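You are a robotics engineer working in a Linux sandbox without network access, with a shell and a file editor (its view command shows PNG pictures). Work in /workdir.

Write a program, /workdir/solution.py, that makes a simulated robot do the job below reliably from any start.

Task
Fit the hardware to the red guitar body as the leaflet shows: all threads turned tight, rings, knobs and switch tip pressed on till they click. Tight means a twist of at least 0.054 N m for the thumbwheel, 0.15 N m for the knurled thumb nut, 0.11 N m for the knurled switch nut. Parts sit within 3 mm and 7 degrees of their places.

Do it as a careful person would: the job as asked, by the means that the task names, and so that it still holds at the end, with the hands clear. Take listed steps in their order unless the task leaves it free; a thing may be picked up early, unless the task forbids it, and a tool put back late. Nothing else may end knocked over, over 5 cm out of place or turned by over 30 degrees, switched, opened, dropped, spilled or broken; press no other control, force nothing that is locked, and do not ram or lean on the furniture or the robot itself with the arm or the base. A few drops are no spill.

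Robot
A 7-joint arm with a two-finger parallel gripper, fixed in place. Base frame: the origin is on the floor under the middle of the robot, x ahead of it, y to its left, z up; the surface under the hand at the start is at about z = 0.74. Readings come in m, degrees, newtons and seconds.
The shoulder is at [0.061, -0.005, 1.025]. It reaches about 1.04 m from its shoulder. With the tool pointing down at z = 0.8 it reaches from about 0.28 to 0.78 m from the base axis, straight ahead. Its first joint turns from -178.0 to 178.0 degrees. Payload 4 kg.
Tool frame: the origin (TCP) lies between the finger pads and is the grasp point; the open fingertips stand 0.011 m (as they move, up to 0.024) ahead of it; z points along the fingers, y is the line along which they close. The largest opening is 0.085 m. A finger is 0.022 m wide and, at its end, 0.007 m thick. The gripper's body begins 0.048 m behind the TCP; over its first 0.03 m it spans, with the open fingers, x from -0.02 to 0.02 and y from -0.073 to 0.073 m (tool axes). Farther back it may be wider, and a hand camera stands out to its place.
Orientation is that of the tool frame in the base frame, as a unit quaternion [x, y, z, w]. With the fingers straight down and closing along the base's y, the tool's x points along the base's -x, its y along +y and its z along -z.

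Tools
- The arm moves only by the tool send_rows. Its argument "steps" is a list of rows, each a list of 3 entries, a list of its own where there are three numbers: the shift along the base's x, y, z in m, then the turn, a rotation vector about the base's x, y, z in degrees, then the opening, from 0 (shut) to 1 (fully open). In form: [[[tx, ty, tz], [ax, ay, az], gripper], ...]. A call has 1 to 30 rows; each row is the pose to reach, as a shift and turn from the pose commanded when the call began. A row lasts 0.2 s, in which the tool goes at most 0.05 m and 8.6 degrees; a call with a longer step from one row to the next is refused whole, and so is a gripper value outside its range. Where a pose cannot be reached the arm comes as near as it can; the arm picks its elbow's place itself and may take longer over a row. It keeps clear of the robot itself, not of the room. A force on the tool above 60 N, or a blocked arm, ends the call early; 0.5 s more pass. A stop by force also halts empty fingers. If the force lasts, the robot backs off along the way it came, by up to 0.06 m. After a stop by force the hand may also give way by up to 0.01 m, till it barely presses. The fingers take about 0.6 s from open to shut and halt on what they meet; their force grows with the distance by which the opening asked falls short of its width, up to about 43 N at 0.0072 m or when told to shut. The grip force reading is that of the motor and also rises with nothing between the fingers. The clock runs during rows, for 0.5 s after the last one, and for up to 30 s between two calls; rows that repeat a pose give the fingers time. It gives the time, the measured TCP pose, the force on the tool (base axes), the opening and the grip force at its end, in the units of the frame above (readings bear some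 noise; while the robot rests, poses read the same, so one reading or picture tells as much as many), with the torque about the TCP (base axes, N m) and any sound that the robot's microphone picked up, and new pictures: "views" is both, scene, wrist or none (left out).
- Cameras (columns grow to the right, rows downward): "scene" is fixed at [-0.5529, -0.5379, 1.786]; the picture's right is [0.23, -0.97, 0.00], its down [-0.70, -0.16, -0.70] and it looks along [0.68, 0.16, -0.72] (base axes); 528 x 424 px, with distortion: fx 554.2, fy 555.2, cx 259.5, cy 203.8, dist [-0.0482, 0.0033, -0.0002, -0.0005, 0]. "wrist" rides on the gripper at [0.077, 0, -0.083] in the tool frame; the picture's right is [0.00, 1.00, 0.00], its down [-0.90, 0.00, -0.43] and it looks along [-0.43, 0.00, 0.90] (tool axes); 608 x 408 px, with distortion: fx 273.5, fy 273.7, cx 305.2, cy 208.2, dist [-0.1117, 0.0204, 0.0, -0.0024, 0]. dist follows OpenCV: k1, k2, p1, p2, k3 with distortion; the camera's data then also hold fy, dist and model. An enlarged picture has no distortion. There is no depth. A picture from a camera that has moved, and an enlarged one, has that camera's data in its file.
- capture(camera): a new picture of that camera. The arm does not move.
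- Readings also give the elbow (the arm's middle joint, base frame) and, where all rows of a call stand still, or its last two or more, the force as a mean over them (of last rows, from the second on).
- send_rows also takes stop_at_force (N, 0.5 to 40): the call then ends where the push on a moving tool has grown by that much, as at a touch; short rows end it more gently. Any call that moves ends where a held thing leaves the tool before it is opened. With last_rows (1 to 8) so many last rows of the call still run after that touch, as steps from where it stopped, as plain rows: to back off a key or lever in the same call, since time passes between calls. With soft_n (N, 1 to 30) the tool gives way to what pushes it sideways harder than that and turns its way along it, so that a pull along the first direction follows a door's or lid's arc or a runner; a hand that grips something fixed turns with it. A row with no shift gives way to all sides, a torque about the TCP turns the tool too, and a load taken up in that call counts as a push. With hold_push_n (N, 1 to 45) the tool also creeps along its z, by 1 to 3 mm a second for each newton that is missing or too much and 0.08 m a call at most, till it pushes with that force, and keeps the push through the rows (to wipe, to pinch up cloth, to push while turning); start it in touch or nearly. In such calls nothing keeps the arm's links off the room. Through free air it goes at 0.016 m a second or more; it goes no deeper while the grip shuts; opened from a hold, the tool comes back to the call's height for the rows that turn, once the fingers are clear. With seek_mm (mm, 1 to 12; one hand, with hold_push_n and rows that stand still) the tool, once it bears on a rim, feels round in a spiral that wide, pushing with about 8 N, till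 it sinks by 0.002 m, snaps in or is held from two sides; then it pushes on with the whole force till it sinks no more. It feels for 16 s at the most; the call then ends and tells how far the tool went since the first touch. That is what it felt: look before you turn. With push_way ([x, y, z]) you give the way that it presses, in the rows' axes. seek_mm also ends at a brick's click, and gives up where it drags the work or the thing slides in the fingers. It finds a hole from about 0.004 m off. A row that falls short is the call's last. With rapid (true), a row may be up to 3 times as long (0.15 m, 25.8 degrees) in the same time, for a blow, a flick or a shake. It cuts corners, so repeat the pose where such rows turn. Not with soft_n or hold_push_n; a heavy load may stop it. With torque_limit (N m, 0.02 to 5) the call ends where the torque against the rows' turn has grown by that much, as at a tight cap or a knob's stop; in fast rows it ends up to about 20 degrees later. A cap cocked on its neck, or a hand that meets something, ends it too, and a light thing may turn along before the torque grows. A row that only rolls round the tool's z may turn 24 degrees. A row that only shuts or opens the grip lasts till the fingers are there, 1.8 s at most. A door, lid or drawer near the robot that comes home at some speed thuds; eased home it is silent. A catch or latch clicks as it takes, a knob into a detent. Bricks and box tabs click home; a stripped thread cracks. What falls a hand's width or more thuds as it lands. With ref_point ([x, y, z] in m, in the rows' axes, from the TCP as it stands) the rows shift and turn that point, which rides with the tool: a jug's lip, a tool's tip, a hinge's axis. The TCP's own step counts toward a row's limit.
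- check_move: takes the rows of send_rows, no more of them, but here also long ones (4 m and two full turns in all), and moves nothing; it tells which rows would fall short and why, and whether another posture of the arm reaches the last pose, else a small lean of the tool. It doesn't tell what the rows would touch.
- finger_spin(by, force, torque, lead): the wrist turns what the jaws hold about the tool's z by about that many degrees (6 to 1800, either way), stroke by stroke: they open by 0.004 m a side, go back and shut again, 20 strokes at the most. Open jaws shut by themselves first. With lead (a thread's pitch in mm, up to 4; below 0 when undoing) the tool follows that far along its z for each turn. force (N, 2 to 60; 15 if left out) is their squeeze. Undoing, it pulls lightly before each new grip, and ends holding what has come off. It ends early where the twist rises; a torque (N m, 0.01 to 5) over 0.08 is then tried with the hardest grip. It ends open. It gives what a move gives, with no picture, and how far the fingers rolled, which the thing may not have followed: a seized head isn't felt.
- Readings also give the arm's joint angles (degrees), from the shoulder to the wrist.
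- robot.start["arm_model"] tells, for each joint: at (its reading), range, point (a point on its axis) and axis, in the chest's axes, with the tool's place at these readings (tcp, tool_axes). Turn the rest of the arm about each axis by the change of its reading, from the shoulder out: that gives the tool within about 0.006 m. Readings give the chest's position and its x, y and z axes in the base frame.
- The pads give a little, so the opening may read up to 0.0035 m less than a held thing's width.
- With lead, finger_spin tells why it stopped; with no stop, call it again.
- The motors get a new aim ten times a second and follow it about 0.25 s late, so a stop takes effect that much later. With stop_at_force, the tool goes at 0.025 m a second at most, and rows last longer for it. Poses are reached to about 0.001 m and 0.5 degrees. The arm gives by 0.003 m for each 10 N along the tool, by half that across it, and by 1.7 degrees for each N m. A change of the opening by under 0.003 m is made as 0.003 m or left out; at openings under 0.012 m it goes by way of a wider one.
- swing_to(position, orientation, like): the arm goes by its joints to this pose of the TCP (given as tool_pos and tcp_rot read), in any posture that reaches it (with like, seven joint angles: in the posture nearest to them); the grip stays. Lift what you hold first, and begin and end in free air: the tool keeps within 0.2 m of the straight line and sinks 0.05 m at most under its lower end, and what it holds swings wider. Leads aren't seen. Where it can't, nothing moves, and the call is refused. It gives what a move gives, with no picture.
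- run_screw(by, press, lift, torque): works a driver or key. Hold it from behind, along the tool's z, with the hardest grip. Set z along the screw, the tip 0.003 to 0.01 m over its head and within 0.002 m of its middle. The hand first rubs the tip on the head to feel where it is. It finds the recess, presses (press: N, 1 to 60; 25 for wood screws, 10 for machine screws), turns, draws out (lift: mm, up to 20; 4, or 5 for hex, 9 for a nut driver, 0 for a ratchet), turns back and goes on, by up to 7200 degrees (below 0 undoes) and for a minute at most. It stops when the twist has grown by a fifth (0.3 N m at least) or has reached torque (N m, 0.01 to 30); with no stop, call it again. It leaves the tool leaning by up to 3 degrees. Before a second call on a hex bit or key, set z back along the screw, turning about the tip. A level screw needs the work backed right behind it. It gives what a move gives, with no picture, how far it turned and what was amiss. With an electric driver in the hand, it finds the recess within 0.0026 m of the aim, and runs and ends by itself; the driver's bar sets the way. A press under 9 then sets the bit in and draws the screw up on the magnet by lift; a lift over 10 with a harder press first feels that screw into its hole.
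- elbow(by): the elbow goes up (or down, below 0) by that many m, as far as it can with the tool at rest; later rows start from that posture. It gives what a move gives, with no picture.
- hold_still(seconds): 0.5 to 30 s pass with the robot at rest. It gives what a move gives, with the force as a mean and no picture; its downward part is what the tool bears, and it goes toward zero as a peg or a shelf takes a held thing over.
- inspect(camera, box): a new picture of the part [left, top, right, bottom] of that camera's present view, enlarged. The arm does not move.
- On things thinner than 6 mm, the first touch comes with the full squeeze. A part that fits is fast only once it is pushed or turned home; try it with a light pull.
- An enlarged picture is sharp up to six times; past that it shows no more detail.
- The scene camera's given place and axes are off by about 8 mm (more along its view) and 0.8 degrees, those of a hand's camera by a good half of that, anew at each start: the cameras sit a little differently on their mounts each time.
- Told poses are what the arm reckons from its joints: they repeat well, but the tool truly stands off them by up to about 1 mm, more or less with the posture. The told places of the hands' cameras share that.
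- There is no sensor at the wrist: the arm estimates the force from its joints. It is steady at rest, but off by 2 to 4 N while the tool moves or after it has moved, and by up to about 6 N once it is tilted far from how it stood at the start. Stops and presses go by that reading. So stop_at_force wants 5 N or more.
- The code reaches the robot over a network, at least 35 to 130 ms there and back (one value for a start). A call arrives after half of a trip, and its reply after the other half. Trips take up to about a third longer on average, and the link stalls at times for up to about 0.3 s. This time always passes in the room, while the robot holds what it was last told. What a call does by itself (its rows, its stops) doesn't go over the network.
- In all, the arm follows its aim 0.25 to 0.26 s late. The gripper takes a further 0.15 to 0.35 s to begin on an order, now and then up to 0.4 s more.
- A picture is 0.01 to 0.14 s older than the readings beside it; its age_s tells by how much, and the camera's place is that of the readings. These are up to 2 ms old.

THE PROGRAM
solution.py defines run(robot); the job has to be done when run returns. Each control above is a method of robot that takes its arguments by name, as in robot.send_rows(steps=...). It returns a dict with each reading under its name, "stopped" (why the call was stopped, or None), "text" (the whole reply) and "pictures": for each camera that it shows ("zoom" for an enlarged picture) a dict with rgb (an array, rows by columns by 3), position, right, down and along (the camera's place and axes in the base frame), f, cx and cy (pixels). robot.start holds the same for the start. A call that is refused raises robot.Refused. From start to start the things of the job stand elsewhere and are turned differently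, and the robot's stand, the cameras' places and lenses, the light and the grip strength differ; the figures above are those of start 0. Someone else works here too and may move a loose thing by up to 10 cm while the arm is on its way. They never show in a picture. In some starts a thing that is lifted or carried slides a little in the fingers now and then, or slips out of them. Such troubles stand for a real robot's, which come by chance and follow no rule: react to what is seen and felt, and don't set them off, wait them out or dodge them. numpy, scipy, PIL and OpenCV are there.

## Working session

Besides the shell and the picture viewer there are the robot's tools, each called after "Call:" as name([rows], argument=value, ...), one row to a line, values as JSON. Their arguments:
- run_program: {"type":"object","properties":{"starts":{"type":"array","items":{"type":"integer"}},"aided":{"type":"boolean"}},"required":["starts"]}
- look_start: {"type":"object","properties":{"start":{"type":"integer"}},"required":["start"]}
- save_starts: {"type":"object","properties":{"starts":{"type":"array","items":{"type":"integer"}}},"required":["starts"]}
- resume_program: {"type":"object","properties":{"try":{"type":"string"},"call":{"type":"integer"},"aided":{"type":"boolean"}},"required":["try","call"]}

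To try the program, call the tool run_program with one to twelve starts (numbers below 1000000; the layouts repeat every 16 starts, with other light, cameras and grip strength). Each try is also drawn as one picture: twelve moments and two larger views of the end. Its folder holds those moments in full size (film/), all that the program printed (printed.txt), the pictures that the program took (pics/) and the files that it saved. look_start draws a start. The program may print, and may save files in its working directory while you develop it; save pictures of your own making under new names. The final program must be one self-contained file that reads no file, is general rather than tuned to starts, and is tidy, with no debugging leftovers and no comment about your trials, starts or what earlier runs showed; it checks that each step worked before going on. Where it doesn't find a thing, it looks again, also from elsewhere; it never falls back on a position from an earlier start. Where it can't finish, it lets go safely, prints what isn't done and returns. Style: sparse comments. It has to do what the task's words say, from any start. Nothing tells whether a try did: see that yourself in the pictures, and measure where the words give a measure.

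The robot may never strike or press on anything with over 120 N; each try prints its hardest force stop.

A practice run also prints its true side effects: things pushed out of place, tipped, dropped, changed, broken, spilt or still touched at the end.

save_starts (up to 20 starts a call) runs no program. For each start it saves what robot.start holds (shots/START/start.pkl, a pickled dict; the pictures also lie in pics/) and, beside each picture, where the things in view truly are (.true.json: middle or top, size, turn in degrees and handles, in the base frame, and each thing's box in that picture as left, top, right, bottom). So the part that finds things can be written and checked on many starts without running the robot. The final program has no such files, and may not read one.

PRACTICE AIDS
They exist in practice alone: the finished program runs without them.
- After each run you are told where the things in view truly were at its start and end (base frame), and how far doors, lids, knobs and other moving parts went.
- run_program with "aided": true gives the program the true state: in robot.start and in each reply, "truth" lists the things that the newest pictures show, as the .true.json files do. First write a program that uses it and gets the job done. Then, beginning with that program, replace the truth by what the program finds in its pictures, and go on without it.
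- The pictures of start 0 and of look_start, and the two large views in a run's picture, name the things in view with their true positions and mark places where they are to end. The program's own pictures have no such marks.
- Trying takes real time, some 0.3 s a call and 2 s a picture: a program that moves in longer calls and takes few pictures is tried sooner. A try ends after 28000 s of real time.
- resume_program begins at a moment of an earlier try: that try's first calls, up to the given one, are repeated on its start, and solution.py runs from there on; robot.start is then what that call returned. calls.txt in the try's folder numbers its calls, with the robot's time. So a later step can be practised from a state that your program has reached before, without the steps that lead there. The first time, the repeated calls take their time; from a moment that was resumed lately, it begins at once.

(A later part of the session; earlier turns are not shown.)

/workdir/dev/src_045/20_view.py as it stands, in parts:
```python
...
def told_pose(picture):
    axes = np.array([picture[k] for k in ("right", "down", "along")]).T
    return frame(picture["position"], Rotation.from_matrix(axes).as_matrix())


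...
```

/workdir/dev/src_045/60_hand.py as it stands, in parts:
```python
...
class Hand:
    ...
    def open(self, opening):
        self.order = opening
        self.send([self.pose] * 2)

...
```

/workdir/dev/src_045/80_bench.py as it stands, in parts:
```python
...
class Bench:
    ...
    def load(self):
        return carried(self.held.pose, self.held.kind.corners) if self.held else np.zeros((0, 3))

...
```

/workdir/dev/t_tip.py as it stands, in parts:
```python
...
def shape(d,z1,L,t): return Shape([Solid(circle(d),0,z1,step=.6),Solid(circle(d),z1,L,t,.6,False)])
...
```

Call:
run_program(starts=[75,76,77,78,79,80,81,82,83,84,85,86])

```text
start 75: the program ran to its end; ended at 1837 s after 881 calls; force stops 0; side effects: none; picture: runs/045_start75/film.png
truly, at the start (base frame, m): pickup pad middle [0.149, -0.51, 0.744], turned -38.0 degrees; silver pickup middle [0.068, -0.56, 0.751], turned -118.0 degrees; pickup pad middle [0.454, -0.107, 0.744], turned -136.0 degrees; black pickup middle [0.505, -0.011, 0.751], turned -16.0 degrees; guitar bridge middle [0.531, -0.186, 0.747], turned -143.0 degrees; tailpiece middle [0.699, -0.237, 0.747], turned -67.0 degrees; switch washer middle [0.164, -0.613, 0.749], turned -135.0 degrees; pickguard middle [0.257, -0.676, 0.749], turned -138.0 degrees; pickup ring middle [0.195, -0.598, 0.744], turned 94.0 degrees; pickup ring middle [0.612, -0.032, 0.744], turned 83.0 degrees; thumbwheel middle [0.572, -0.105, 0.751], turned -135.0 degrees; knurled thumb nut middle [0.589, -0.238, 0.745], turned 94.0 degrees; thumbwheel middle [0.625, -0.083, 0.744], turned -136.0 degrees; knurled thumb nut middle [0.335, -0.127, 0.745], turned -163.0 degrees; gold knob middle [-0.037, -0.551, 0.747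], turned -47.0 degrees; gold knob middle [0.683, -0.138, 0.747], turned -17.0 degrees
truly, at the end (base frame, m): silver pickup middle [0.324, -0.417, 0.785], turned -135.0 degrees; black pickup middle [0.387, -0.353, 0.785], turned -135.0 degrees; guitar bridge middle [0.419, -0.322, 0.801], turned -135.0 degrees; tailpiece middle [0.45, -0.29, 0.795], turned -135.0 degrees; switch washer middle [0.329, -0.541, 0.787], turned -176.0 degrees; pickguard middle [0.269, -0.367, 0.794], turned -135.0 degrees; pickup ring middle [0.388, -0.353, 0.79], turned 45.0 degrees; pickup ring middle [0.324, -0.416, 0.79], turned 44.0 degrees; thumbwheel middle [0.445, -0.348, 0.792], turned 170.0 degrees; knurled thumb nut middle [0.421, -0.262, 0.801], turned 36.0 degrees; thumbwheel middle [0.393, -0.296, 0.792], turned -111.0 degrees; knurled thumb nut middle [0.479, -0.32, 0.801], turned 150.0 degrees; gold knob middle [0.335, -0.246, 0.795], turned 11.0 degrees; gold knob middle [0.316, -0.295, 0.795], turned -70.0 degrees; black knob middle [0.422, -0.2, 0.795], turned 17.0 degrees; black knob middle [0.371, -0.21, 0.795], turned -151.0 degrees
Setback: the arm was held up on its way (stopped in row 20: the held thing left the tool; the commanded pose is now the measured one).
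Also, the pad has slipped out of the fingers.
Setback: the arm was held up on its way (stopped in row 8: the held thing left the tool; the commanded pose is now the measured one).
Also, the knob has slipped out of the fingers.
All the hardware is fitted.

start 76: the program ran to its end; ended at 2277 s after 1053 calls; force stops 0; side effects: none; picture: runs/045_start76/film.png
truly, at the start (base frame, m): pickup pad middle [0.541, -0.42, 0.744], turned 104.0 degrees; silver pickup middle [0.435, -0.452, 0.751], turned -87.0 degrees; pickup pad middle [0.383, 0.123, 0.744], turned -90.0 degrees; black pickup middle [0.359, 0.215, 0.751], turned 9.0 degrees; guitar bridge middle [0.802, 0.189, 0.747], turned 49.0 degrees; tailpiece middle [0.768, 0.116, 0.747], turned -74.0 degrees; switch washer middle [0.549, -0.513, 0.746], turned -85.0 degrees; pickguard middle [0.653, -0.448, 0.749], turned -90.0 degrees; pickup ring middle [0.772, -0.488, 0.743], turned 85.0 degrees; pickup ring middle [0.495, 0.101, 0.743], turned -87.0 degrees; thumbwheel middle [0.479, 0.18, 0.751], turned -90.0 degrees; knurled thumb nut middle [0.41, 0.227, 0.745], turned 88.0 degrees; thumbwheel middle [0.494, 0.229, 0.744], turned -99.0 degrees; knurled thumb nut middle [0.344, 0.15, 0.745], turned -172.0 degrees; gold knob middle [0.355, -0.421, 0.747], turned -125.0 degrees; gold knob middle [0.675, 0.211, 0.747], turned -89.0 degrees
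truly, at the end (base frame, m): silver pickup middle [0.524, -0.214, 0.785], turned -90.0 degrees; black pickup middle [0.524, -0.124, 0.785], turned -90.0 degrees; guitar bridge middle [0.524, -0.081, 0.801], turned 90.0 degrees; tailpiece middle [0.524, -0.036, 0.795], turned -90.0 degrees; switch washer middle [0.615, -0.299, 0.787], turned -58.0 degrees; pickguard middle [0.45, -0.218, 0.794], turned -90.0 degrees; pickup ring middle [0.524, -0.124, 0.79], turned -90.0 degrees; pickup ring middle [0.524, -0.214, 0.79], turned 90.0 degrees; thumbwheel middle [0.487, -0.08, 0.792], turned -162.0 degrees; knurled thumb nut middle [0.565, -0.036, 0.801], turned 34.0 degrees; thumbwheel middle [0.561, -0.08, 0.792], turned -75.0 degrees; knurled thumb nut middle [0.483, -0.036, 0.801], turned -125.0 degrees; gold knob middle [0.432, -0.134, 0.795], turned -85.0 degrees; gold knob middle [0.411, -0.086, 0.795], turned -119.0 degrees; black knob middle [0.441, 0.008, 0.795], turned 9.0 degrees; black knob middle [0.411, -0.035, 0.795], turned 27.0 degrees
Setback: the switch washer was not gripped.
Setback: the switch washer had to be given more room.
Setback: the switch washer cannot be gripped where it seems to lie.
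Setback: the switch washer had to be given more room.
Setback: the switch washer sits askew in the fingers.
Setback: the switch washer is not where it was.
Setback: the switch washer was not gripped.
Setback: the pad is not where it was.
All the hardware is fitted.

start 77: the program ran to its end; ended at 1828 s after 867 calls; force stops 0; side effects: none; picture: runs/045_start77/film.png
truly, at the start (base frame, m): pickup pad middle [0.123, -0.481, 0.744], turned -154.0 degrees; silver pickup middle [0.071, -0.559, 0.751], turned -18.0 degrees; pickup pad middle [0.509, -0.1, 0.744], turned -132.0 degrees; black pickup middle [0.636, 0.003, 0.751], turned -154.0 degrees; guitar bridge middle [0.628, -0.16, 0.747], turned 57.0 degrees; tailpiece middle [0.704, -0.249, 0.747], turned -160.0 degrees; switch washer middle [0.206, -0.646, 0.746], turned -143.0 degrees; pickguard middle [0.314, -0.657, 0.749], turned -130.0 degrees; pickup ring middle [0.19, -0.53, 0.743], turned -41.0 degrees; pickup ring middle [0.762, -0.148, 0.743], turned 111.0 degrees; thumbwheel middle [0.643, -0.105, 0.751], turned -135.0 degrees; knurled thumb nut middle [0.572, -0.039, 0.745], turned -26.0 degrees; thumbwheel middle [0.678, -0.07, 0.751], turned -135.0 degrees; knurled thumb nut middle [0.611, -0.074, 0.745], turned 121.0 degrees; gold knob middle [0.483, -0.771, 0.747], turned 72.0 degrees; gold knob middle [0.839, -0.171, 0.747], turned 102.0 degrees
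truly, at the end (base frame, m): silver pickup middle [0.395, -0.417, 0.785], turned 45.0 degrees; black pickup middle [0.458, -0.353, 0.785], turned -135.0 degrees; guitar bridge middle [0.49, -0.322, 0.801], turned 44.0 degrees; tailpiece middle [0.521, -0.291, 0.795], turned -136.0 degrees; switch washer middle [0.4, -0.541, 0.787], turned -87.0 degrees; pickguard middle [0.34, -0.368, 0.794], turned -135.0 degrees; pickup ring middle [0.395, -0.417, 0.79], turned 45.0 degrees; pickup ring middle [0.458, -0.353, 0.79], turned 45.0 degrees; thumbwheel middle [0.464, -0.296, 0.792], turned 178.0 degrees; knurled thumb nut middle [0.492, -0.262, 0.801], turned -66.0 degrees; thumbwheel middle [0.516, -0.349, 0.792], turned -176.0 degrees; knurled thumb nut middle [0.55, -0.32, 0.801], turned 81.0 degrees; gold knob middle [0.386, -0.295, 0.795], turned 131.0 degrees; gold knob middle [0.406, -0.246, 0.795], turned 82.0 degrees; black knob middle [0.493, -0.201, 0.795], turned -4.0 degrees; black knob middle [0.442, -0.21, 0.795], turned 143.0 degrees
All the hardware is fitted.

start 78: the program ran to its end; ended at 1835 s after 853 calls; force stops 0; side effects: none; picture: runs/045_start78/film.png
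truly, at the start (base frame, m): pickup pad middle [0.172, -0.551, 0.744], turned -136.0 degrees; silver pickup middle [0.079, -0.565, 0.751], turned -37.0 degrees; pickup pad middle [0.551, -0.165, 0.744], turned 131.0 degrees; black pickup middle [0.616, -0.099, 0.751], turned 139.0 degrees; guitar bridge middle [0.636, -0.312, 0.747], turned -135.0 degrees; tailpiece middle [0.764, -0.289, 0.747], turned 49.0 degrees; switch washer middle [0.208, -0.717, 0.746], turned -133.0 degrees; pickguard middle [0.322, -0.743, 0.749], turned -135.0 degrees; pickup ring middle [0.233, -0.643, 0.743], turned 33.0 degrees; pickup ring middle [0.659, -0.224, 0.744], turned -91.0 degrees; thumbwheel middle [0.643, -0.176, 0.751], turned -135.0 degrees; knurled thumb nut middle [0.416, -0.189, 0.745], turned 54.0 degrees; thumbwheel middle [0.679, -0.14, 0.751], turned -143.0 degrees; knurled thumb nut middle [0.519, -0.118, 0.745], turned 132.0 degrees; gold knob middle [0.115, -0.62, 0.747], turned -18.0 degrees; gold knob middle [0.722, -0.322, 0.747], turned -113.0 degrees
truly, at the end (base frame, m): silver pickup middle [0.395, -0.486, 0.785], turned 45.0 degrees; black pickup middle [0.459, -0.423, 0.785], turned 45.0 degrees; guitar bridge middle [0.489, -0.391, 0.801], turned -135.0 degrees; tailpiece middle [0.521, -0.359, 0.795], turned 45.0 degrees; switch washer middle [0.4, -0.61, 0.787], turned -129.0 degrees; pickguard middle [0.34, -0.437, 0.794], turned -135.0 degrees; pickup ring middle [0.459, -0.423, 0.79], turned 45.0 degrees; pickup ring middle [0.395, -0.486, 0.79], turned -135.0 degrees; thumbwheel middle [0.516, -0.418, 0.792], turned -116.0 degrees; knurled thumb nut middle [0.492, -0.331, 0.801], turned 16.0 degrees; thumbwheel middle [0.464, -0.365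, 0.792], turned 163.0 degrees; knurled thumb nut middle [0.55, -0.389, 0.801], turned 96.0 degrees; gold knob middle [0.406, -0.316, 0.795], turned 29.0 degrees; gold knob middle [0.387, -0.365, 0.795], turned -135.0 degrees; black knob middle [0.442, -0.28, 0.795], turned -24.0 degrees; black knob middle [0.493, -0.27, 0.795], turned 115.0 degrees
Setback: the pickguard is not where it was.
All the hardware is fitted.

start 79: the program ran to its end; ended at 1933 s after 894 calls; force stops 0; side effects: none; picture: runs/045_start79/film.png
truly, at the start (base frame, m): pickup pad middle [-0.015, -0.597, 0.744], turned -159.0 degrees; silver pickup middle [-0.071, -0.688, 0.751], turned -143.0 degrees; pickup pad middle [0.332, -0.188, 0.744], turned -135.0 degrees; black pickup middle [0.457, -0.076, 0.751], turned 47.0 degrees; guitar bridge middle [0.545, -0.328, 0.747], turned -143.0 degrees; tailpiece middle [0.617, -0.442, 0.747], turned -56.0 degrees; switch washer middle [0.033, -0.729, 0.749], turned -135.0 degrees; pickguard middle [0.145, -0.779, 0.749], turned -135.0 degrees; pickup ring middle [0.096, -0.707, 0.743], turned -133.0 degrees; pickup ring middle [0.435, -0.268, 0.743], turned -130.0 degrees; thumbwheel middle [0.466, -0.211, 0.751], turned -135.0 degrees; knurled thumb nut middle [0.41, -0.148, 0.745], turned 60.0 degrees; thumbwheel middle [0.516, -0.188, 0.744], turned -139.0 degrees; knurled thumb nut middle [0.537, -0.137, 0.745], turned -90.0 degrees; gold knob middle [-0.137, -0.608, 0.747], turned 79.0 degrees; gold knob middle [0.551, -0.247, 0.747], turned 144.0 degrees
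truly, at the end (base frame, m): silver pickup middle [0.218, -0.522, 0.785], turned -135.0 degrees; black pickup middle [0.282, -0.459, 0.785], turned 45.0 degrees; guitar bridge middle [0.313, -0.428, 0.801], turned -135.0 degrees; tailpiece middle [0.345, -0.396, 0.795], turned -135.0 degrees; switch washer middle [0.224, -0.646, 0.787], turned -83.0 degrees; pickguard middle [0.164, -0.473, 0.794], turned -135.0 degrees; pickup ring middle [0.282, -0.459, 0.79], turned -135.0 degrees; pickup ring middle [0.218, -0.522, 0.79], turned -135.0 degrees; thumbwheel middle [0.288, -0.402, 0.792], turned 152.0 degrees; knurled thumb nut middle [0.316, -0.368, 0.801], turned 32.0 degrees; thumbwheel middle [0.34, -0.454, 0.792], turned -165.0 degrees; knurled thumb nut middle [0.374, -0.426, 0.801], turned -38.0 degrees; gold knob middle [0.211, -0.4, 0.795], turned 117.0 degrees; gold knob middle [0.23, -0.352, 0.795], turned 106.0 degrees; black knob middle [0.266, -0.316, 0.795], turned 114.0 degrees; black knob middle [0.317, -0.306, 0.795], turned -133.0 degrees
Setback: the arm was held up on its way (stopped in row 16: the held thing left the tool; the commanded pose is now the measured one).
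Also, the thumb nut has slipped out of the fingers.
Setback: the thumb nut has slipped out of the fingers.
Setback: the thumb nut does not catch, so it is taken to be upside down.
All the hardware is fitted.

start 80: the program ran to its end; ended at 1894 s after 862 calls; force stops 0; side effects: none; picture: runs/045_start80/film.png
truly, at the start (base frame, m): pickup pad middle [0.151, -0.432, 0.744], turned -133.0 degrees; silver pickup middle [0.024, -0.487, 0.751], turned 65.0 degrees; pickup pad middle [0.521, -0.099, 0.744], turned -130.0 degrees; black pickup middle [0.56, 0.051, 0.751], turned -163.0 degrees; guitar bridge middle [0.711, -0.276, 0.747], turned -122.0 degrees; tailpiece middle [0.798, -0.285, 0.747], turned 29.0 degrees; switch washer middle [0.162, -0.609, 0.746], turned -128.0 degrees; pickguard middle [0.286, -0.637, 0.749], turned -135.0 degrees; pickup ring middle [0.194, -0.532, 0.743], turned 26.0 degrees; pickup ring middle [0.595, -0.164, 0.743], turned -128.0 degrees; thumbwheel middle [0.614, -0.08, 0.747], turned -138.0 degrees; knurled thumb nut middle [0.707, -0.124, 0.745], turned -99.0 degrees; thumbwheel middle [0.655, -0.041, 0.744], turned -141.0 degrees; knurled thumb nut middle [0.526, -0.008, 0.745], turned -150.0 degrees; gold knob middle [0.104, -0.554, 0.747], turned -91.0 degrees; gold knob middle [0.71, -0.208, 0.747], turned -126.0 degrees
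truly, at the end (base frame, m): silver pickup middle [0.36, -0.38, 0.785], turned 45.0 degrees; black pickup middle [0.423, -0.316, 0.785], turned -135.0 degrees; guitar bridge middle [0.454, -0.285, 0.801], turned -135.0 degrees; tailpiece middle [0.485, -0.253, 0.795], turned 45.0 degrees; switch washer middle [0.365, -0.505, 0.787], turned -64.0 degrees; pickguard middle [0.305, -0.331, 0.794], turned -135.0 degrees; pickup ring middle [0.423, -0.316, 0.79], turned 45.0 degrees; pickup ring middle [0.36, -0.38, 0.79], turned 45.0 degrees; thumbwheel middle [0.48, -0.311, 0.792], turned -110.0 degrees; knurled thumb nut middle [0.456, -0.225, 0.801], turned -130.0 degrees; thumbwheel middle [0.428, -0.259, 0.792], turned -140.0 degrees; knurled thumb nut middle [0.514, -0.283, 0.801], turned 150.0 degrees; gold knob middle [0.351, -0.259, 0.795], turned -51.0 degrees; gold knob middle [0.37, -0.21, 0.795], turned -140.0 degrees; black knob middle [0.406, -0.174, 0.795], turned 141.0 degrees; black knob middle [0.457, -0.164, 0.795], turned -156.0 degrees
All the hardware is fitted.

start 81: the program ran to its end; ended at 1820 s after 829 calls; force stops 0; side effects: none; picture: runs/045_start81/film.png
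truly, at the start (base frame, m): pickup pad middle [0.525, -0.259, 0.744], turned -121.0 degrees; silver pickup middle [0.48, -0.343, 0.751], turned -74.0 degrees; pickup pad middle [0.432, 0.246, 0.744], turned -103.0 degrees; black pickup middle [0.439, 0.342, 0.751], turned -87.0 degrees; guitar bridge middle [0.781, 0.284, 0.747], turned -38.0 degrees; tailpiece middle [0.702, 0.321, 0.747], turned -179.0 degrees; switch washer middle [0.589, -0.342, 0.749], turned -90.0 degrees; pickguard middle [0.703, -0.298, 0.749], turned -90.0 degrees; pickup ring middle [0.646, -0.407, 0.745], turned 76.0 degrees; pickup ring middle [0.62, 0.258, 0.743], turned -116.0 degrees; thumbwheel middle [0.529, 0.33, 0.751], turned -90.0 degrees; knurled thumb nut middle [0.635, 0.355, 0.745], turned -35.0 degrees; thumbwheel middle [0.529, 0.38, 0.751], turned -90.0 degrees; knurled thumb nut middle [0.383, 0.191, 0.745], turned 98.0 degrees; gold knob middle [0.405, -0.421, 0.747], turned -155.0 degrees; gold knob middle [0.803, 0.371, 0.747], turned 88.0 degrees
truly, at the end (base frame, m): silver pickup middle [0.574, -0.067, 0.785], turned -90.0 degrees; black pickup middle [0.574, 0.024, 0.785], turned -90.0 degrees; guitar bridge middle [0.575, 0.068, 0.801], turned -90.0 degrees; tailpiece middle [0.573, 0.113, 0.795], turned 90.0 degrees; switch washer middle [0.665, -0.15, 0.787], turned -49.0 degrees; pickguard middle [0.5, -0.07, 0.794], turned -90.0 degrees; pickup ring middle [0.574, 0.024, 0.79], turned 90.0 degrees; pickup ring middle [0.574, -0.066, 0.79], turned -90.0 degrees; thumbwheel middle [0.537, 0.068, 0.792], turned -113.0 degrees; knurled thumb nut middle [0.615, 0.112, 0.801], turned -81.0 degrees; thumbwheel middle [0.611, 0.068, 0.792], turned -116.0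 degrees; knurled thumb nut middle [0.533, 0.112, 0.801], turned 66.0 degrees; gold knob middle [0.461, 0.062, 0.795], turned -96.0 degrees; gold knob middle [0.482, 0.014, 0.795], turned 68.0 degrees; black knob middle [0.461, 0.113, 0.795], turned -116.0 degrees; black knob middle [0.49, 0.156, 0.795], turned 144.0 degrees
All the hardware is fitted.

start 82: the program ran to its end; ended at 1888 s after 874 calls; force stops 0; side effects: none; picture: runs/045_start82/film.png
truly, at the start (base frame, m): pickup pad middle [0.077, -0.535, 0.744], turned 135.0 degrees; silver pickup middle [0.355, -0.71, 0.751], turned -147.0 degrees; pickup pad middle [0.489, -0.066, 0.744], turned -130.0 degrees; black pickup middle [0.539, -0.014, 0.751], turned 35.0 degrees; guitar bridge middle [0.698, -0.162, 0.747], turned -121.0 degrees; tailpiece middle [0.817, -0.29, 0.747], turned 110.0 degrees; switch washer middle [0.175, -0.588, 0.749], turned -135.0 degrees; pickguard middle [0.286, -0.637, 0.749], turned -135.0 degrees; pickup ring middle [0.233, -0.557, 0.743], turned -49.0 degrees; pickup ring middle [0.588, -0.151, 0.743], turned 35.0 degrees; thumbwheel middle [0.614, -0.078, 0.748], turned -130.0 degrees; knurled thumb nut middle [0.638, 0.032, 0.745], turned -76.0 degrees; thumbwheel middle [0.643, -0.035, 0.751], turned -135.0 degrees; knurled thumb nut middle [0.583, 0.023, 0.745], turned -24.0 degrees; gold knob middle [0.217, -0.719, 0.747], turned 60.0 degrees; gold knob middle [0.747, -0.249, 0.747], turned -177.0 degrees
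truly, at the end (base frame, m): silver pickup middle [0.359, -0.382, 0.785], turned -135.0 degrees; black pickup middle [0.423, -0.318, 0.785], turned 45.0 degrees; guitar bridge middle [0.454, -0.287, 0.801], turned -135.0 degrees; tailpiece middle [0.485, -0.255, 0.795], turned -134.0 degrees; switch washer middle [0.366, -0.506, 0.787], turned -40.0 degrees; pickguard middle [0.305, -0.333, 0.794], turned -135.0 degrees; pickup ring middle [0.423, -0.318, 0.79], turned 45.0 degrees; pickup ring middle [0.36, -0.382, 0.79], turned -135.0 degrees; thumbwheel middle [0.428, -0.261, 0.792], turned -84.0 degrees; knurled thumb nut middle [0.456, -0.227, 0.801], turned -132.0 degrees; thumbwheel middle [0.48, -0.313, 0.792], turned -163.0 degrees; knurled thumb nut middle [0.514, -0.284, 0.801], turned -69.0 degrees; gold knob middle [0.37, -0.211, 0.795], turned 114.0 degrees; gold knob middle [0.351, -0.26, 0.795], turned 160.0 degrees; black knob middle [0.406, -0.175, 0.795], turned -47.0 degrees; black knob middle [0.457, -0.165, 0.795], turned 124.0 degrees
Setback: the thumbwheel was not gripped.
All the hardware is fitted.

start 83: the program ran to its end; ended at 1693 s after 791 calls; force stops 0; side effects: none; picture: runs/045_start83/film.png
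truly, at the start (base frame, m): pickup pad middle [0.038, -0.496, 0.744], turned -142.0 degrees; silver pickup middle [0.002, -0.571, 0.751], turned -138.0 degrees; pickup pad middle [0.432, -0.126, 0.744], turned -120.0 degrees; black pickup middle [0.502, -0.199, 0.751], turned -116.0 degrees; guitar bridge middle [0.531, -0.009, 0.747], turned 55.0 degrees; tailpiece middle [0.695, -0.263, 0.747], turned -163.0 degrees; switch washer middle [0.104, -0.658, 0.749], turned -135.0 degrees; pickguard middle [0.208, -0.692, 0.749], turned -130.0 degrees; pickup ring middle [0.145, -0.577, 0.743], turned -141.0 degrees; pickup ring middle [0.699, -0.393, 0.743], turned 37.0 degrees; thumbwheel middle [0.537, -0.141, 0.751], turned -135.0 degrees; knurled thumb nut middle [0.628, -0.213, 0.745], turned -71.0 degrees; thumbwheel middle [0.572, -0.105, 0.751], turned -135.0 degrees; knurled thumb nut middle [0.507, -0.093, 0.745], turned -141.0 degrees; gold knob middle [0.262, -0.805, 0.747], turned -119.0 degrees; gold knob middle [0.645, -0.153, 0.747], turned -148.0 degrees
truly, at the end (base frame, m): silver pickup middle [0.289, -0.452, 0.785], turned -134.0 degrees; black pickup middle [0.353, -0.388, 0.785], turned -135.0 degrees; guitar bridge middle [0.384, -0.357, 0.801], turned 45.0 degrees; tailpiece middle [0.415, -0.325, 0.795], turned -136.0 degrees; pickguard middle [0.234, -0.402, 0.794], turned -135.0 degrees; pickup ring middle [0.353, -0.388, 0.79], turned -135.0 degrees; pickup ring middle [0.289, -0.452, 0.79], turned 45.0 degrees; thumbwheel middle [0.358, -0.331, 0.792], turned 157.0 degrees; knurled thumb nut middle [0.386, -0.297, 0.801], turned -120.0 degrees; thumbwheel middle [0.41, -0.383, 0.792], turned 165.0 degrees; knurled thumb nut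 middle [0.444, -0.354, 0.801], turned -177.0 degrees; gold knob middle [0.28, -0.33, 0.795], turned -99.0 degrees; gold knob middle [0.299, -0.281, 0.795], turned 174.0 degrees; black knob middle [0.386, -0.235, 0.795], turned -95.0 degrees; black knob middle [0.335, -0.245, 0.795], turned -137.0 degrees; electric guitar body middle [0.335, -0.406, 0.776], turned -135.0 degrees
All the hardware is fitted.

start 84: the program ran to its end; ended at 1803 s after 813 calls; force stops 0; side effects: none; picture: runs/045_start84/film.png
truly, at the start (base frame, m): pickup pad middle [0.422, -0.417, 0.744], turned 178.0 degrees; silver pickup middle [0.748, -0.551, 0.751], turned -81.0 degrees; pickup pad middle [0.348, 0.105, 0.744], turned 29.0 degrees; black pickup middle [0.409, 0.244, 0.751], turned 111.0 degrees; guitar bridge middle [0.787, 0.209, 0.747], turned 66.0 degrees; tailpiece middle [0.636, 0.203, 0.747], turned 66.0 degrees; switch washer middle [0.556, -0.511, 0.746], turned -94.0 degrees; pickguard middle [0.653, -0.446, 0.749], turned -88.0 degrees; pickup ring middle [0.507, -0.535, 0.745], turned 60.0 degrees; pickup ring middle [0.445, 0.127, 0.743], turned 145.0 degrees; thumbwheel middle [0.493, 0.184, 0.744], turned -95.0 degrees; knurled thumb nut middle [0.559, 0.108, 0.745], turned 10.0 degrees; thumbwheel middle [0.509, 0.227, 0.744], turned -81.0 degrees; knurled thumb nut middle [0.66, 0.275, 0.745], turned -115.0 degrees; gold knob middle [0.382, -0.501, 0.747], turned 127.0 degrees; gold knob middle [0.626, 0.117, 0.747], turned 166.0 degrees
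truly, at the end (base frame, m): silver pickup middle [0.524, -0.214, 0.785], turned 90.0 degrees; black pickup middle [0.523, -0.124, 0.785], turned 90.0 degrees; guitar bridge middle [0.523, -0.08, 0.801], turned 90.0 degrees; tailpiece middle [0.523, -0.035, 0.795], turned 90.0 degrees; pickguard middle [0.45, -0.219, 0.794], turned -90.0 degrees; pickup ring middle [0.523, -0.214, 0.79], turned 90.0 degrees; pickup ring middle [0.524, -0.124, 0.79], turned 90.0 degrees; thumbwheel middle [0.487, -0.08, 0.792], turned -117.0 degrees; knurled thumb nut middle [0.483, -0.036, 0.801], turned -27.0 degrees; thumbwheel middle [0.561, -0.08, 0.792], turned -92.0 degrees; knurled thumb nut middle [0.565, -0.036, 0.801], turned -157.0 degrees; gold knob middle [0.432, -0.134, 0.795], turned 160.0 degrees; gold knob middle [0.411, -0.086, 0.795], turned 139.0 degrees; black knob middle [0.44, 0.008, 0.795], turned 150.0 degrees; black knob middle [0.411, -0.035, 0.795], turned 83.0 degrees; electric guitar body middle [0.523, -0.15, 0.776], turned -90.0 degrees
All the hardware is fitted.

start 85: the program ran to its end; ended at 1979 s after 902 calls; force stops 0; side effects: none; picture: runs/045_start85/film.png
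truly, at the start (base frame, m): pickup pad middle [0.022, -0.655, 0.744], turned 1.0 degrees; silver pickup middle [0.076, -0.575, 0.751], turned -174.0 degrees; pickup pad middle [0.704, -0.121, 0.744], turned -108.0 degrees; black pickup middle [0.534, -0.015, 0.751], turned 0.0 degrees; guitar bridge middle [0.6, -0.273, 0.747], turned -141.0 degrees; tailpiece middle [0.709, -0.224, 0.747], turned -51.0 degrees; switch washer middle [0.139, -0.623, 0.749], turned -135.0 degrees; pickguard middle [0.251, -0.673, 0.749], turned -135.0 degrees; pickup ring middle [0.182, -0.573, 0.743], turned -135.0 degrees; pickup ring middle [0.529, -0.185, 0.743], turned -136.0 degrees; thumbwheel middle [0.58, -0.121, 0.744], turned -132.0 degrees; knurled thumb nut middle [0.489, -0.083, 0.745], turned 79.0 degrees; thumbwheel middle [0.634, -0.096, 0.745], turned -145.0 degrees; knurled thumb nut middle [0.652, -0.165, 0.745], turned 141.0 degrees; gold knob middle [0.312, -0.761, 0.747], turned 154.0 degrees; gold knob middle [0.756, -0.318, 0.747], turned 102.0 degrees
truly, at the end (base frame, m): silver pickup middle [0.324, -0.417, 0.785], turned -135.0 degrees; black pickup middle [0.387, -0.353, 0.785], turned 45.0 degrees; guitar bridge middle [0.418, -0.322, 0.801], turned -136.0 degrees; tailpiece middle [0.449, -0.29, 0.795], turned -136.0 degrees; switch washer middle [0.33, -0.542, 0.787], turned 10.0 degrees; pickguard middle [0.269, -0.368, 0.794], turned -135.0 degrees; pickup ring middle [0.386, -0.352, 0.79], turned -135.0 degrees; pickup ring middle [0.324, -0.417, 0.79], turned 45.0 degrees; thumbwheel middle [0.445, -0.348, 0.792], turned -109.0 degrees; knurled thumb nut middle [0.479, -0.32, 0.801], turned 32.0 degrees; thumbwheel middle [0.392, -0.296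, 0.792], turned -143.0 degrees; knurled thumb nut middle [0.42, -0.262, 0.801], turned 98.0 degrees; gold knob middle [0.315, -0.295, 0.795], turned 175.0 degrees; gold knob middle [0.334, -0.246, 0.795], turned 81.0 degrees; black knob middle [0.421, -0.2, 0.795], turned 109.0 degrees; black knob middle [0.37, -0.21, 0.795], turned 158.0 degrees
All the hardware is fitted.

start 86: the program ran to its end; ended at 2108 s after 1009 calls; force stops 0; side effects: none; picture: runs/045_start86/film.png
truly, at the start (base frame, m): pickup pad middle [0.657, 0.363, 0.744], turned 32.0 degrees; silver pickup middle [0.42, 0.09, 0.751], turned -30.0 degrees; pickup pad middle [0.073, 0.79, 0.744], turned -44.0 degrees; black pickup middle [-0.071, 0.615, 0.751], turned -144.0 degrees; guitar bridge middle [0.182, 0.788, 0.747], turned 9.0 degrees; tailpiece middle [0.283, 0.84, 0.747], turned -178.0 degrees; switch washer middle [0.552, 0.21, 0.749], turned -45.0 degrees; pickguard middle [0.602, 0.322, 0.749], turned -45.0 degrees; pickup ring middle [0.48, 0.237, 0.743], turned -56.0 degrees; pickup ring middle [-0.007, 0.689, 0.744], turned 1.0 degrees; thumbwheel middle [0.034, 0.643, 0.751], turned -45.0 degrees; knurled thumb nut middle [0.004, 0.464, 0.745], turned 118.0 degrees; thumbwheel middle [0.008, 0.691, 0.748], turned -54.0 degrees; knurled thumb nut middle [0.169, 0.665, 0.745], turned -130.0 degrees; gold knob middle [0.584, 0.264, 0.748], turned -58.0 degrees; gold knob middle [0.027, 0.58, 0.747], turned -10.0 degrees
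truly, at the end (base frame, m): silver pickup middle [0.345, 0.395, 0.785], turned -45.0 degrees; black pickup middle [0.282, 0.458, 0.785], turned 135.0 degrees; guitar bridge middle [0.251, 0.489, 0.801], turned -44.0 degrees; tailpiece middle [0.22, 0.519, 0.795], turned 135.0 degrees; switch washer middle [0.47, 0.4, 0.787], turned -22.0 degrees; pickguard middle [0.297, 0.339, 0.794], turned -44.0 degrees; pickup ring middle [0.346, 0.394, 0.79], turned -45.0 degrees; pickup ring middle [0.282, 0.458, 0.79], turned -45.0 degrees; thumbwheel middle [0.277, 0.515, 0.792], turned -96.0 degrees; knurled thumb nut middle [0.248, 0.549, 0.801], turned 62.0 degrees; thumbwheel middle [0.225, 0.462, 0.792], turned -71.0 degrees; knurled thumb nut middle [0.191, 0.491, 0.801], turned -168.0 degrees; gold knob middle [0.224, 0.385, 0.795], turned -15.0 degrees; gold knob middle [0.175, 0.404, 0.795], turned -32.0 degrees; black knob middle [0.129, 0.491, 0.795], turned 50.0 degrees; black knob middle [0.139, 0.44, 0.795], turned 4.0 degrees
Setback: the arm was held up on its way (stopped in row 8: the held thing left the tool; the commanded pose is now the measured one).
Also, the thumbwheel has slipped out of the fingers.
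Setback: the arm was held up on its way (stopped in row 6: the held thing left the tool; the commanded pose is now the measured one).
Also, the pad has slipped out of the fingers.
Setback: the arm was held up on its way (stopped in row 7: the held thing left the tool; the commanded pose is now the measured one).
Also, the pad has slipped out of the fingers.
All the hardware is fitted.
```

```bash
cd /workdir; cmp solution.py <(cat dev/src_045/*.py) && echo same; ls runs/045_start83 runs/045_start83/film; ls runs/045_start83/pics | tail -4; head -5 runs/045_start83/calls.txt | cut -c1-250; grep -c . runs/045_start83/calls.txt; grep "finger_spin" runs/045_start83/calls.txt | tail -4 | cut -c1-300; cat dev/pics.py
```

```text
same
runs/045_start83:
calls.txt
film
film.png
pics
printed.txt
solution.py

runs/045_start83/film:
00_0s.png
01_60s.png
02_96s.png
03_162s.png
04_271s.png
05_418s.png
06_585s.png
07_807s.png
08_997s.png
09_1227s.png
10_1436s.png
11_1693s.png
841_zoom.json
841_zoom.png
854_zoom.json
854_zoom.png
1 5.8 s swing_to
2 5.9 s inspect
3 8.4 s send_rows
4 8.5 s inspect
5 12.2 s send_rows
791
418 1057.8 s finger_spin
433 1095.9 s finger_spin
446 1136.1 s finger_spin
450 1152.0 s finger_spin
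# usage: pics.py RUNDIR cols scale call...  (nearest saved picture) -> v/a.png
import sys,glob,cv2,numpy as np
d,cols,sc=sys.argv[1],int(sys.argv[2]),float(sys.argv[3])
P={int(p.split('/')[-1].split('_')[0]):p for p in glob.glob(f'/workdir/runs/{d}/pics/*_zoom.png')}
ims=[]
for c in sys.argv[4:]:
    k=min(P,key=lambda x:abs(x-int(c)));im=cv2.imread(P[k]);cv2.putText(im,str(k),(4,24),0,.9,(0,255,0),2);ims.append(im)
H=max(i.shape[0] for i in ims);W=max(i.shape[1] for i in ims);o=np.zeros((H*-(-len(ims)//cols),W*cols,3),np.uint8)
for k,i in enumerate(ims): o[k//cols*H:k//cols*H+i.shape[0],k%cols*W:k%cols*W+i.shape[1]]=i
cv2.imwrite('/workdir/v/a.png',cv2.resize(o,None,fx=sc,fy=sc,interpolation=cv2.INTER_AREA))
```

View /workdir/runs/045_start83/film.png

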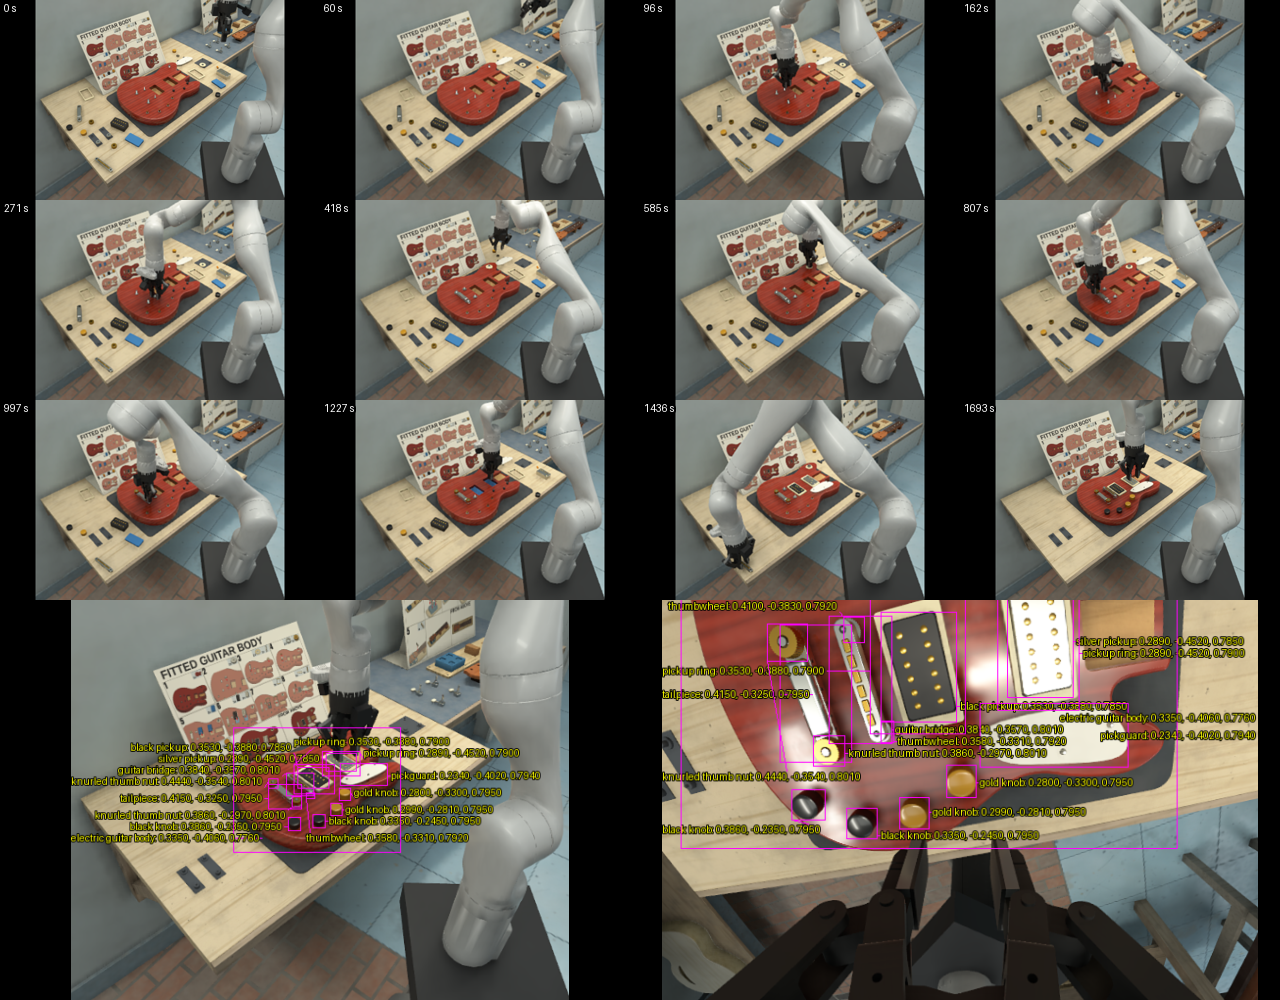

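```bash
cd /workdir && cat > /tmp/sw.py <<'E'
import glob,json,cv2,numpy as np,re
# body pose from the reported end places of the two pickups; switch at body (128.7,92)
ends={75:((.324,-.417),(.387,-.353)),76:((.524,-.214),(.524,-.124)),77:((.395,-.417),(.458,-.353)),78:((.395,-.486),(.459,-.423)),79:((.218,-.522),(.282,-.459)),80:((.36,-.38),(.423,-.316)),81:((.574,-.067),(.574,.024)),82:((.359,-.382),(.423,-.318)),83:((.289,-.452),(.353,-.388)),84:((.524,-.214),(.523,-.124)),85:((.324,-.417),(.387,-.353)),86:((.345,.395),(.282,.458))}
ims=[]
for s,(a,b) in ends.items():
    a,b=np.array(a),np.array(b);x=(a-b)/np.linalg.norm(a-b);y=np.array([-x[1],x[0]]);p=np.r_[(a+b)/2+.1287*x+.092*y,.798]
    best=None
    fs=sorted(glob.glob(f'runs/045_start{s}/pics/*_zoom.json'),key=lambda f:int(f.split('/')[-1].split('_')[0]))
    for f in fs:
        j=json.load(open(f));j=j.get('camera',j) if isinstance(j.get('camera'),dict) else j
        d=p-np.array(j['position']);z=d@j['along'];u=j['cx']+j['f']*(d@j['right'])/z;v=j['cy']+j['f']*(d@j['down'])/z
        im=cv2.imread(f[:-5]+'.png')
        if z>0 and 20<u<im.shape[1]-20 and 20<v<im.shape[0]-20: best=(f,u,v,j['f']/z,im)
    f,u,v,sc,im=best;r=.035*sc
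    M=np.array([[160/r,0,160-u*160/r],[0,160/r,160-v*160/r]]);o=cv2.warpAffine(im,M,(320,320),flags=cv2.INTER_CUBIC)
    n=f.split('/')[-1].split('_')[0];last=fs[-1].split('/')[-1].split('_')[0]
    cv2.putText(o,f'{s}: {n}/{last}',(4,20),0,.6,(0,255,0),2);ims.append(o)
cv2.imwrite('v/a.png',np.vstack([np.hstack(ims[i:i+4]) for i in (0,4,8)]))
E
timeout 100 python3 /tmp/sw.py; cat runs/045_start83/pics/854_zoom.json | head -c 600; ls runs/045_start83/pics | wc -l
```

```text
{"position": [0.3238, -0.3961, 0.9236], "right": [-0.8407, -0.5415, 0.0022], "down": [-0.4867, 0.7573, 0.4355], "along": [-0.2375, 0.3651, -0.9002], "f": 1119.4, "cx": 306.3, "cy": 103.7, "age_s": 0.021}216
```

View /workdir/v/a.png

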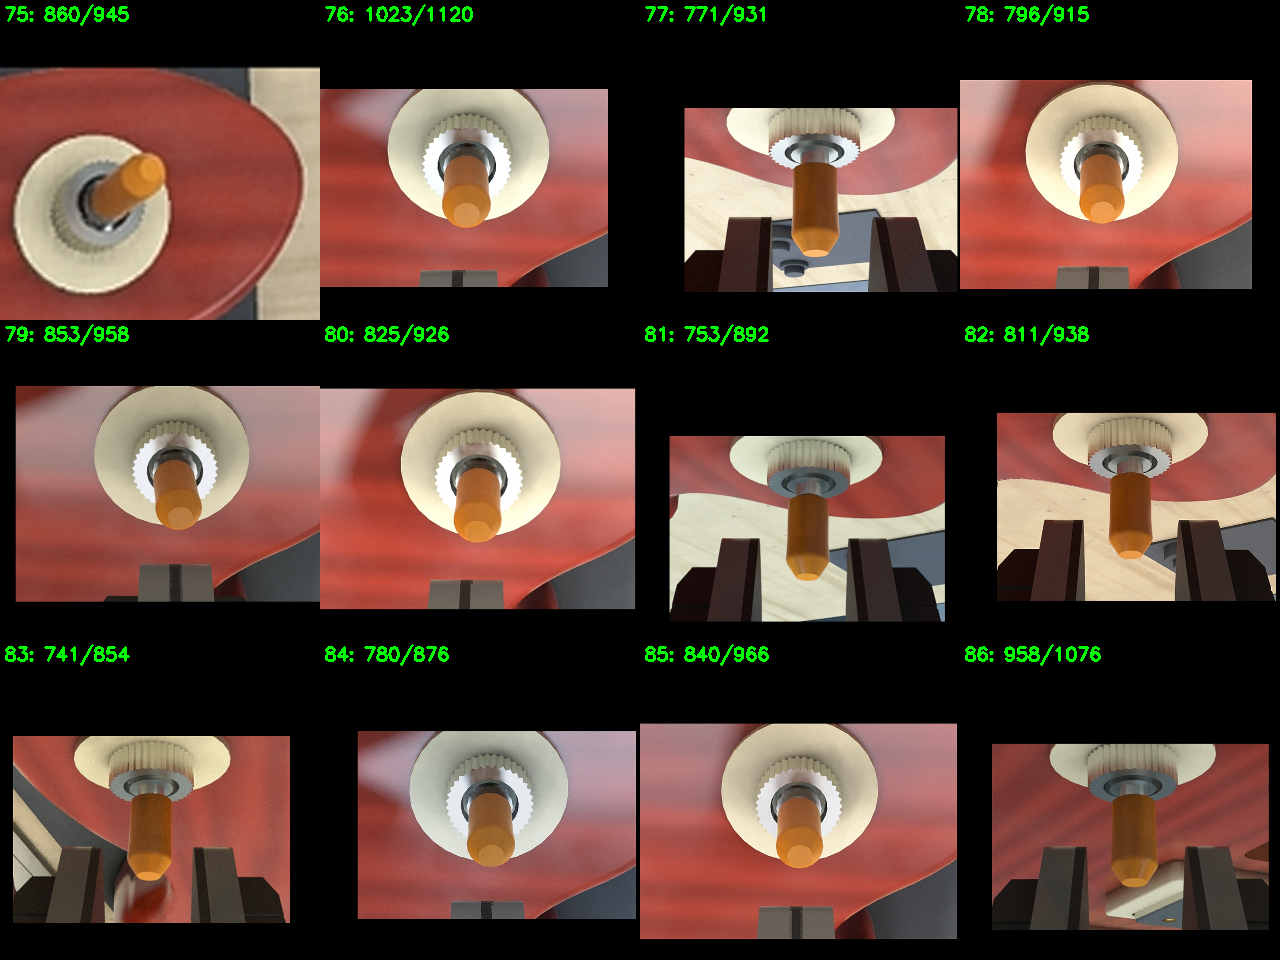

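```bash
cd /workdir && cp /tmp/sw.py dev/sw.py; cmp solution.py runs/045_start75/solution.py && echo unchanged
```

```text
unchanged
```

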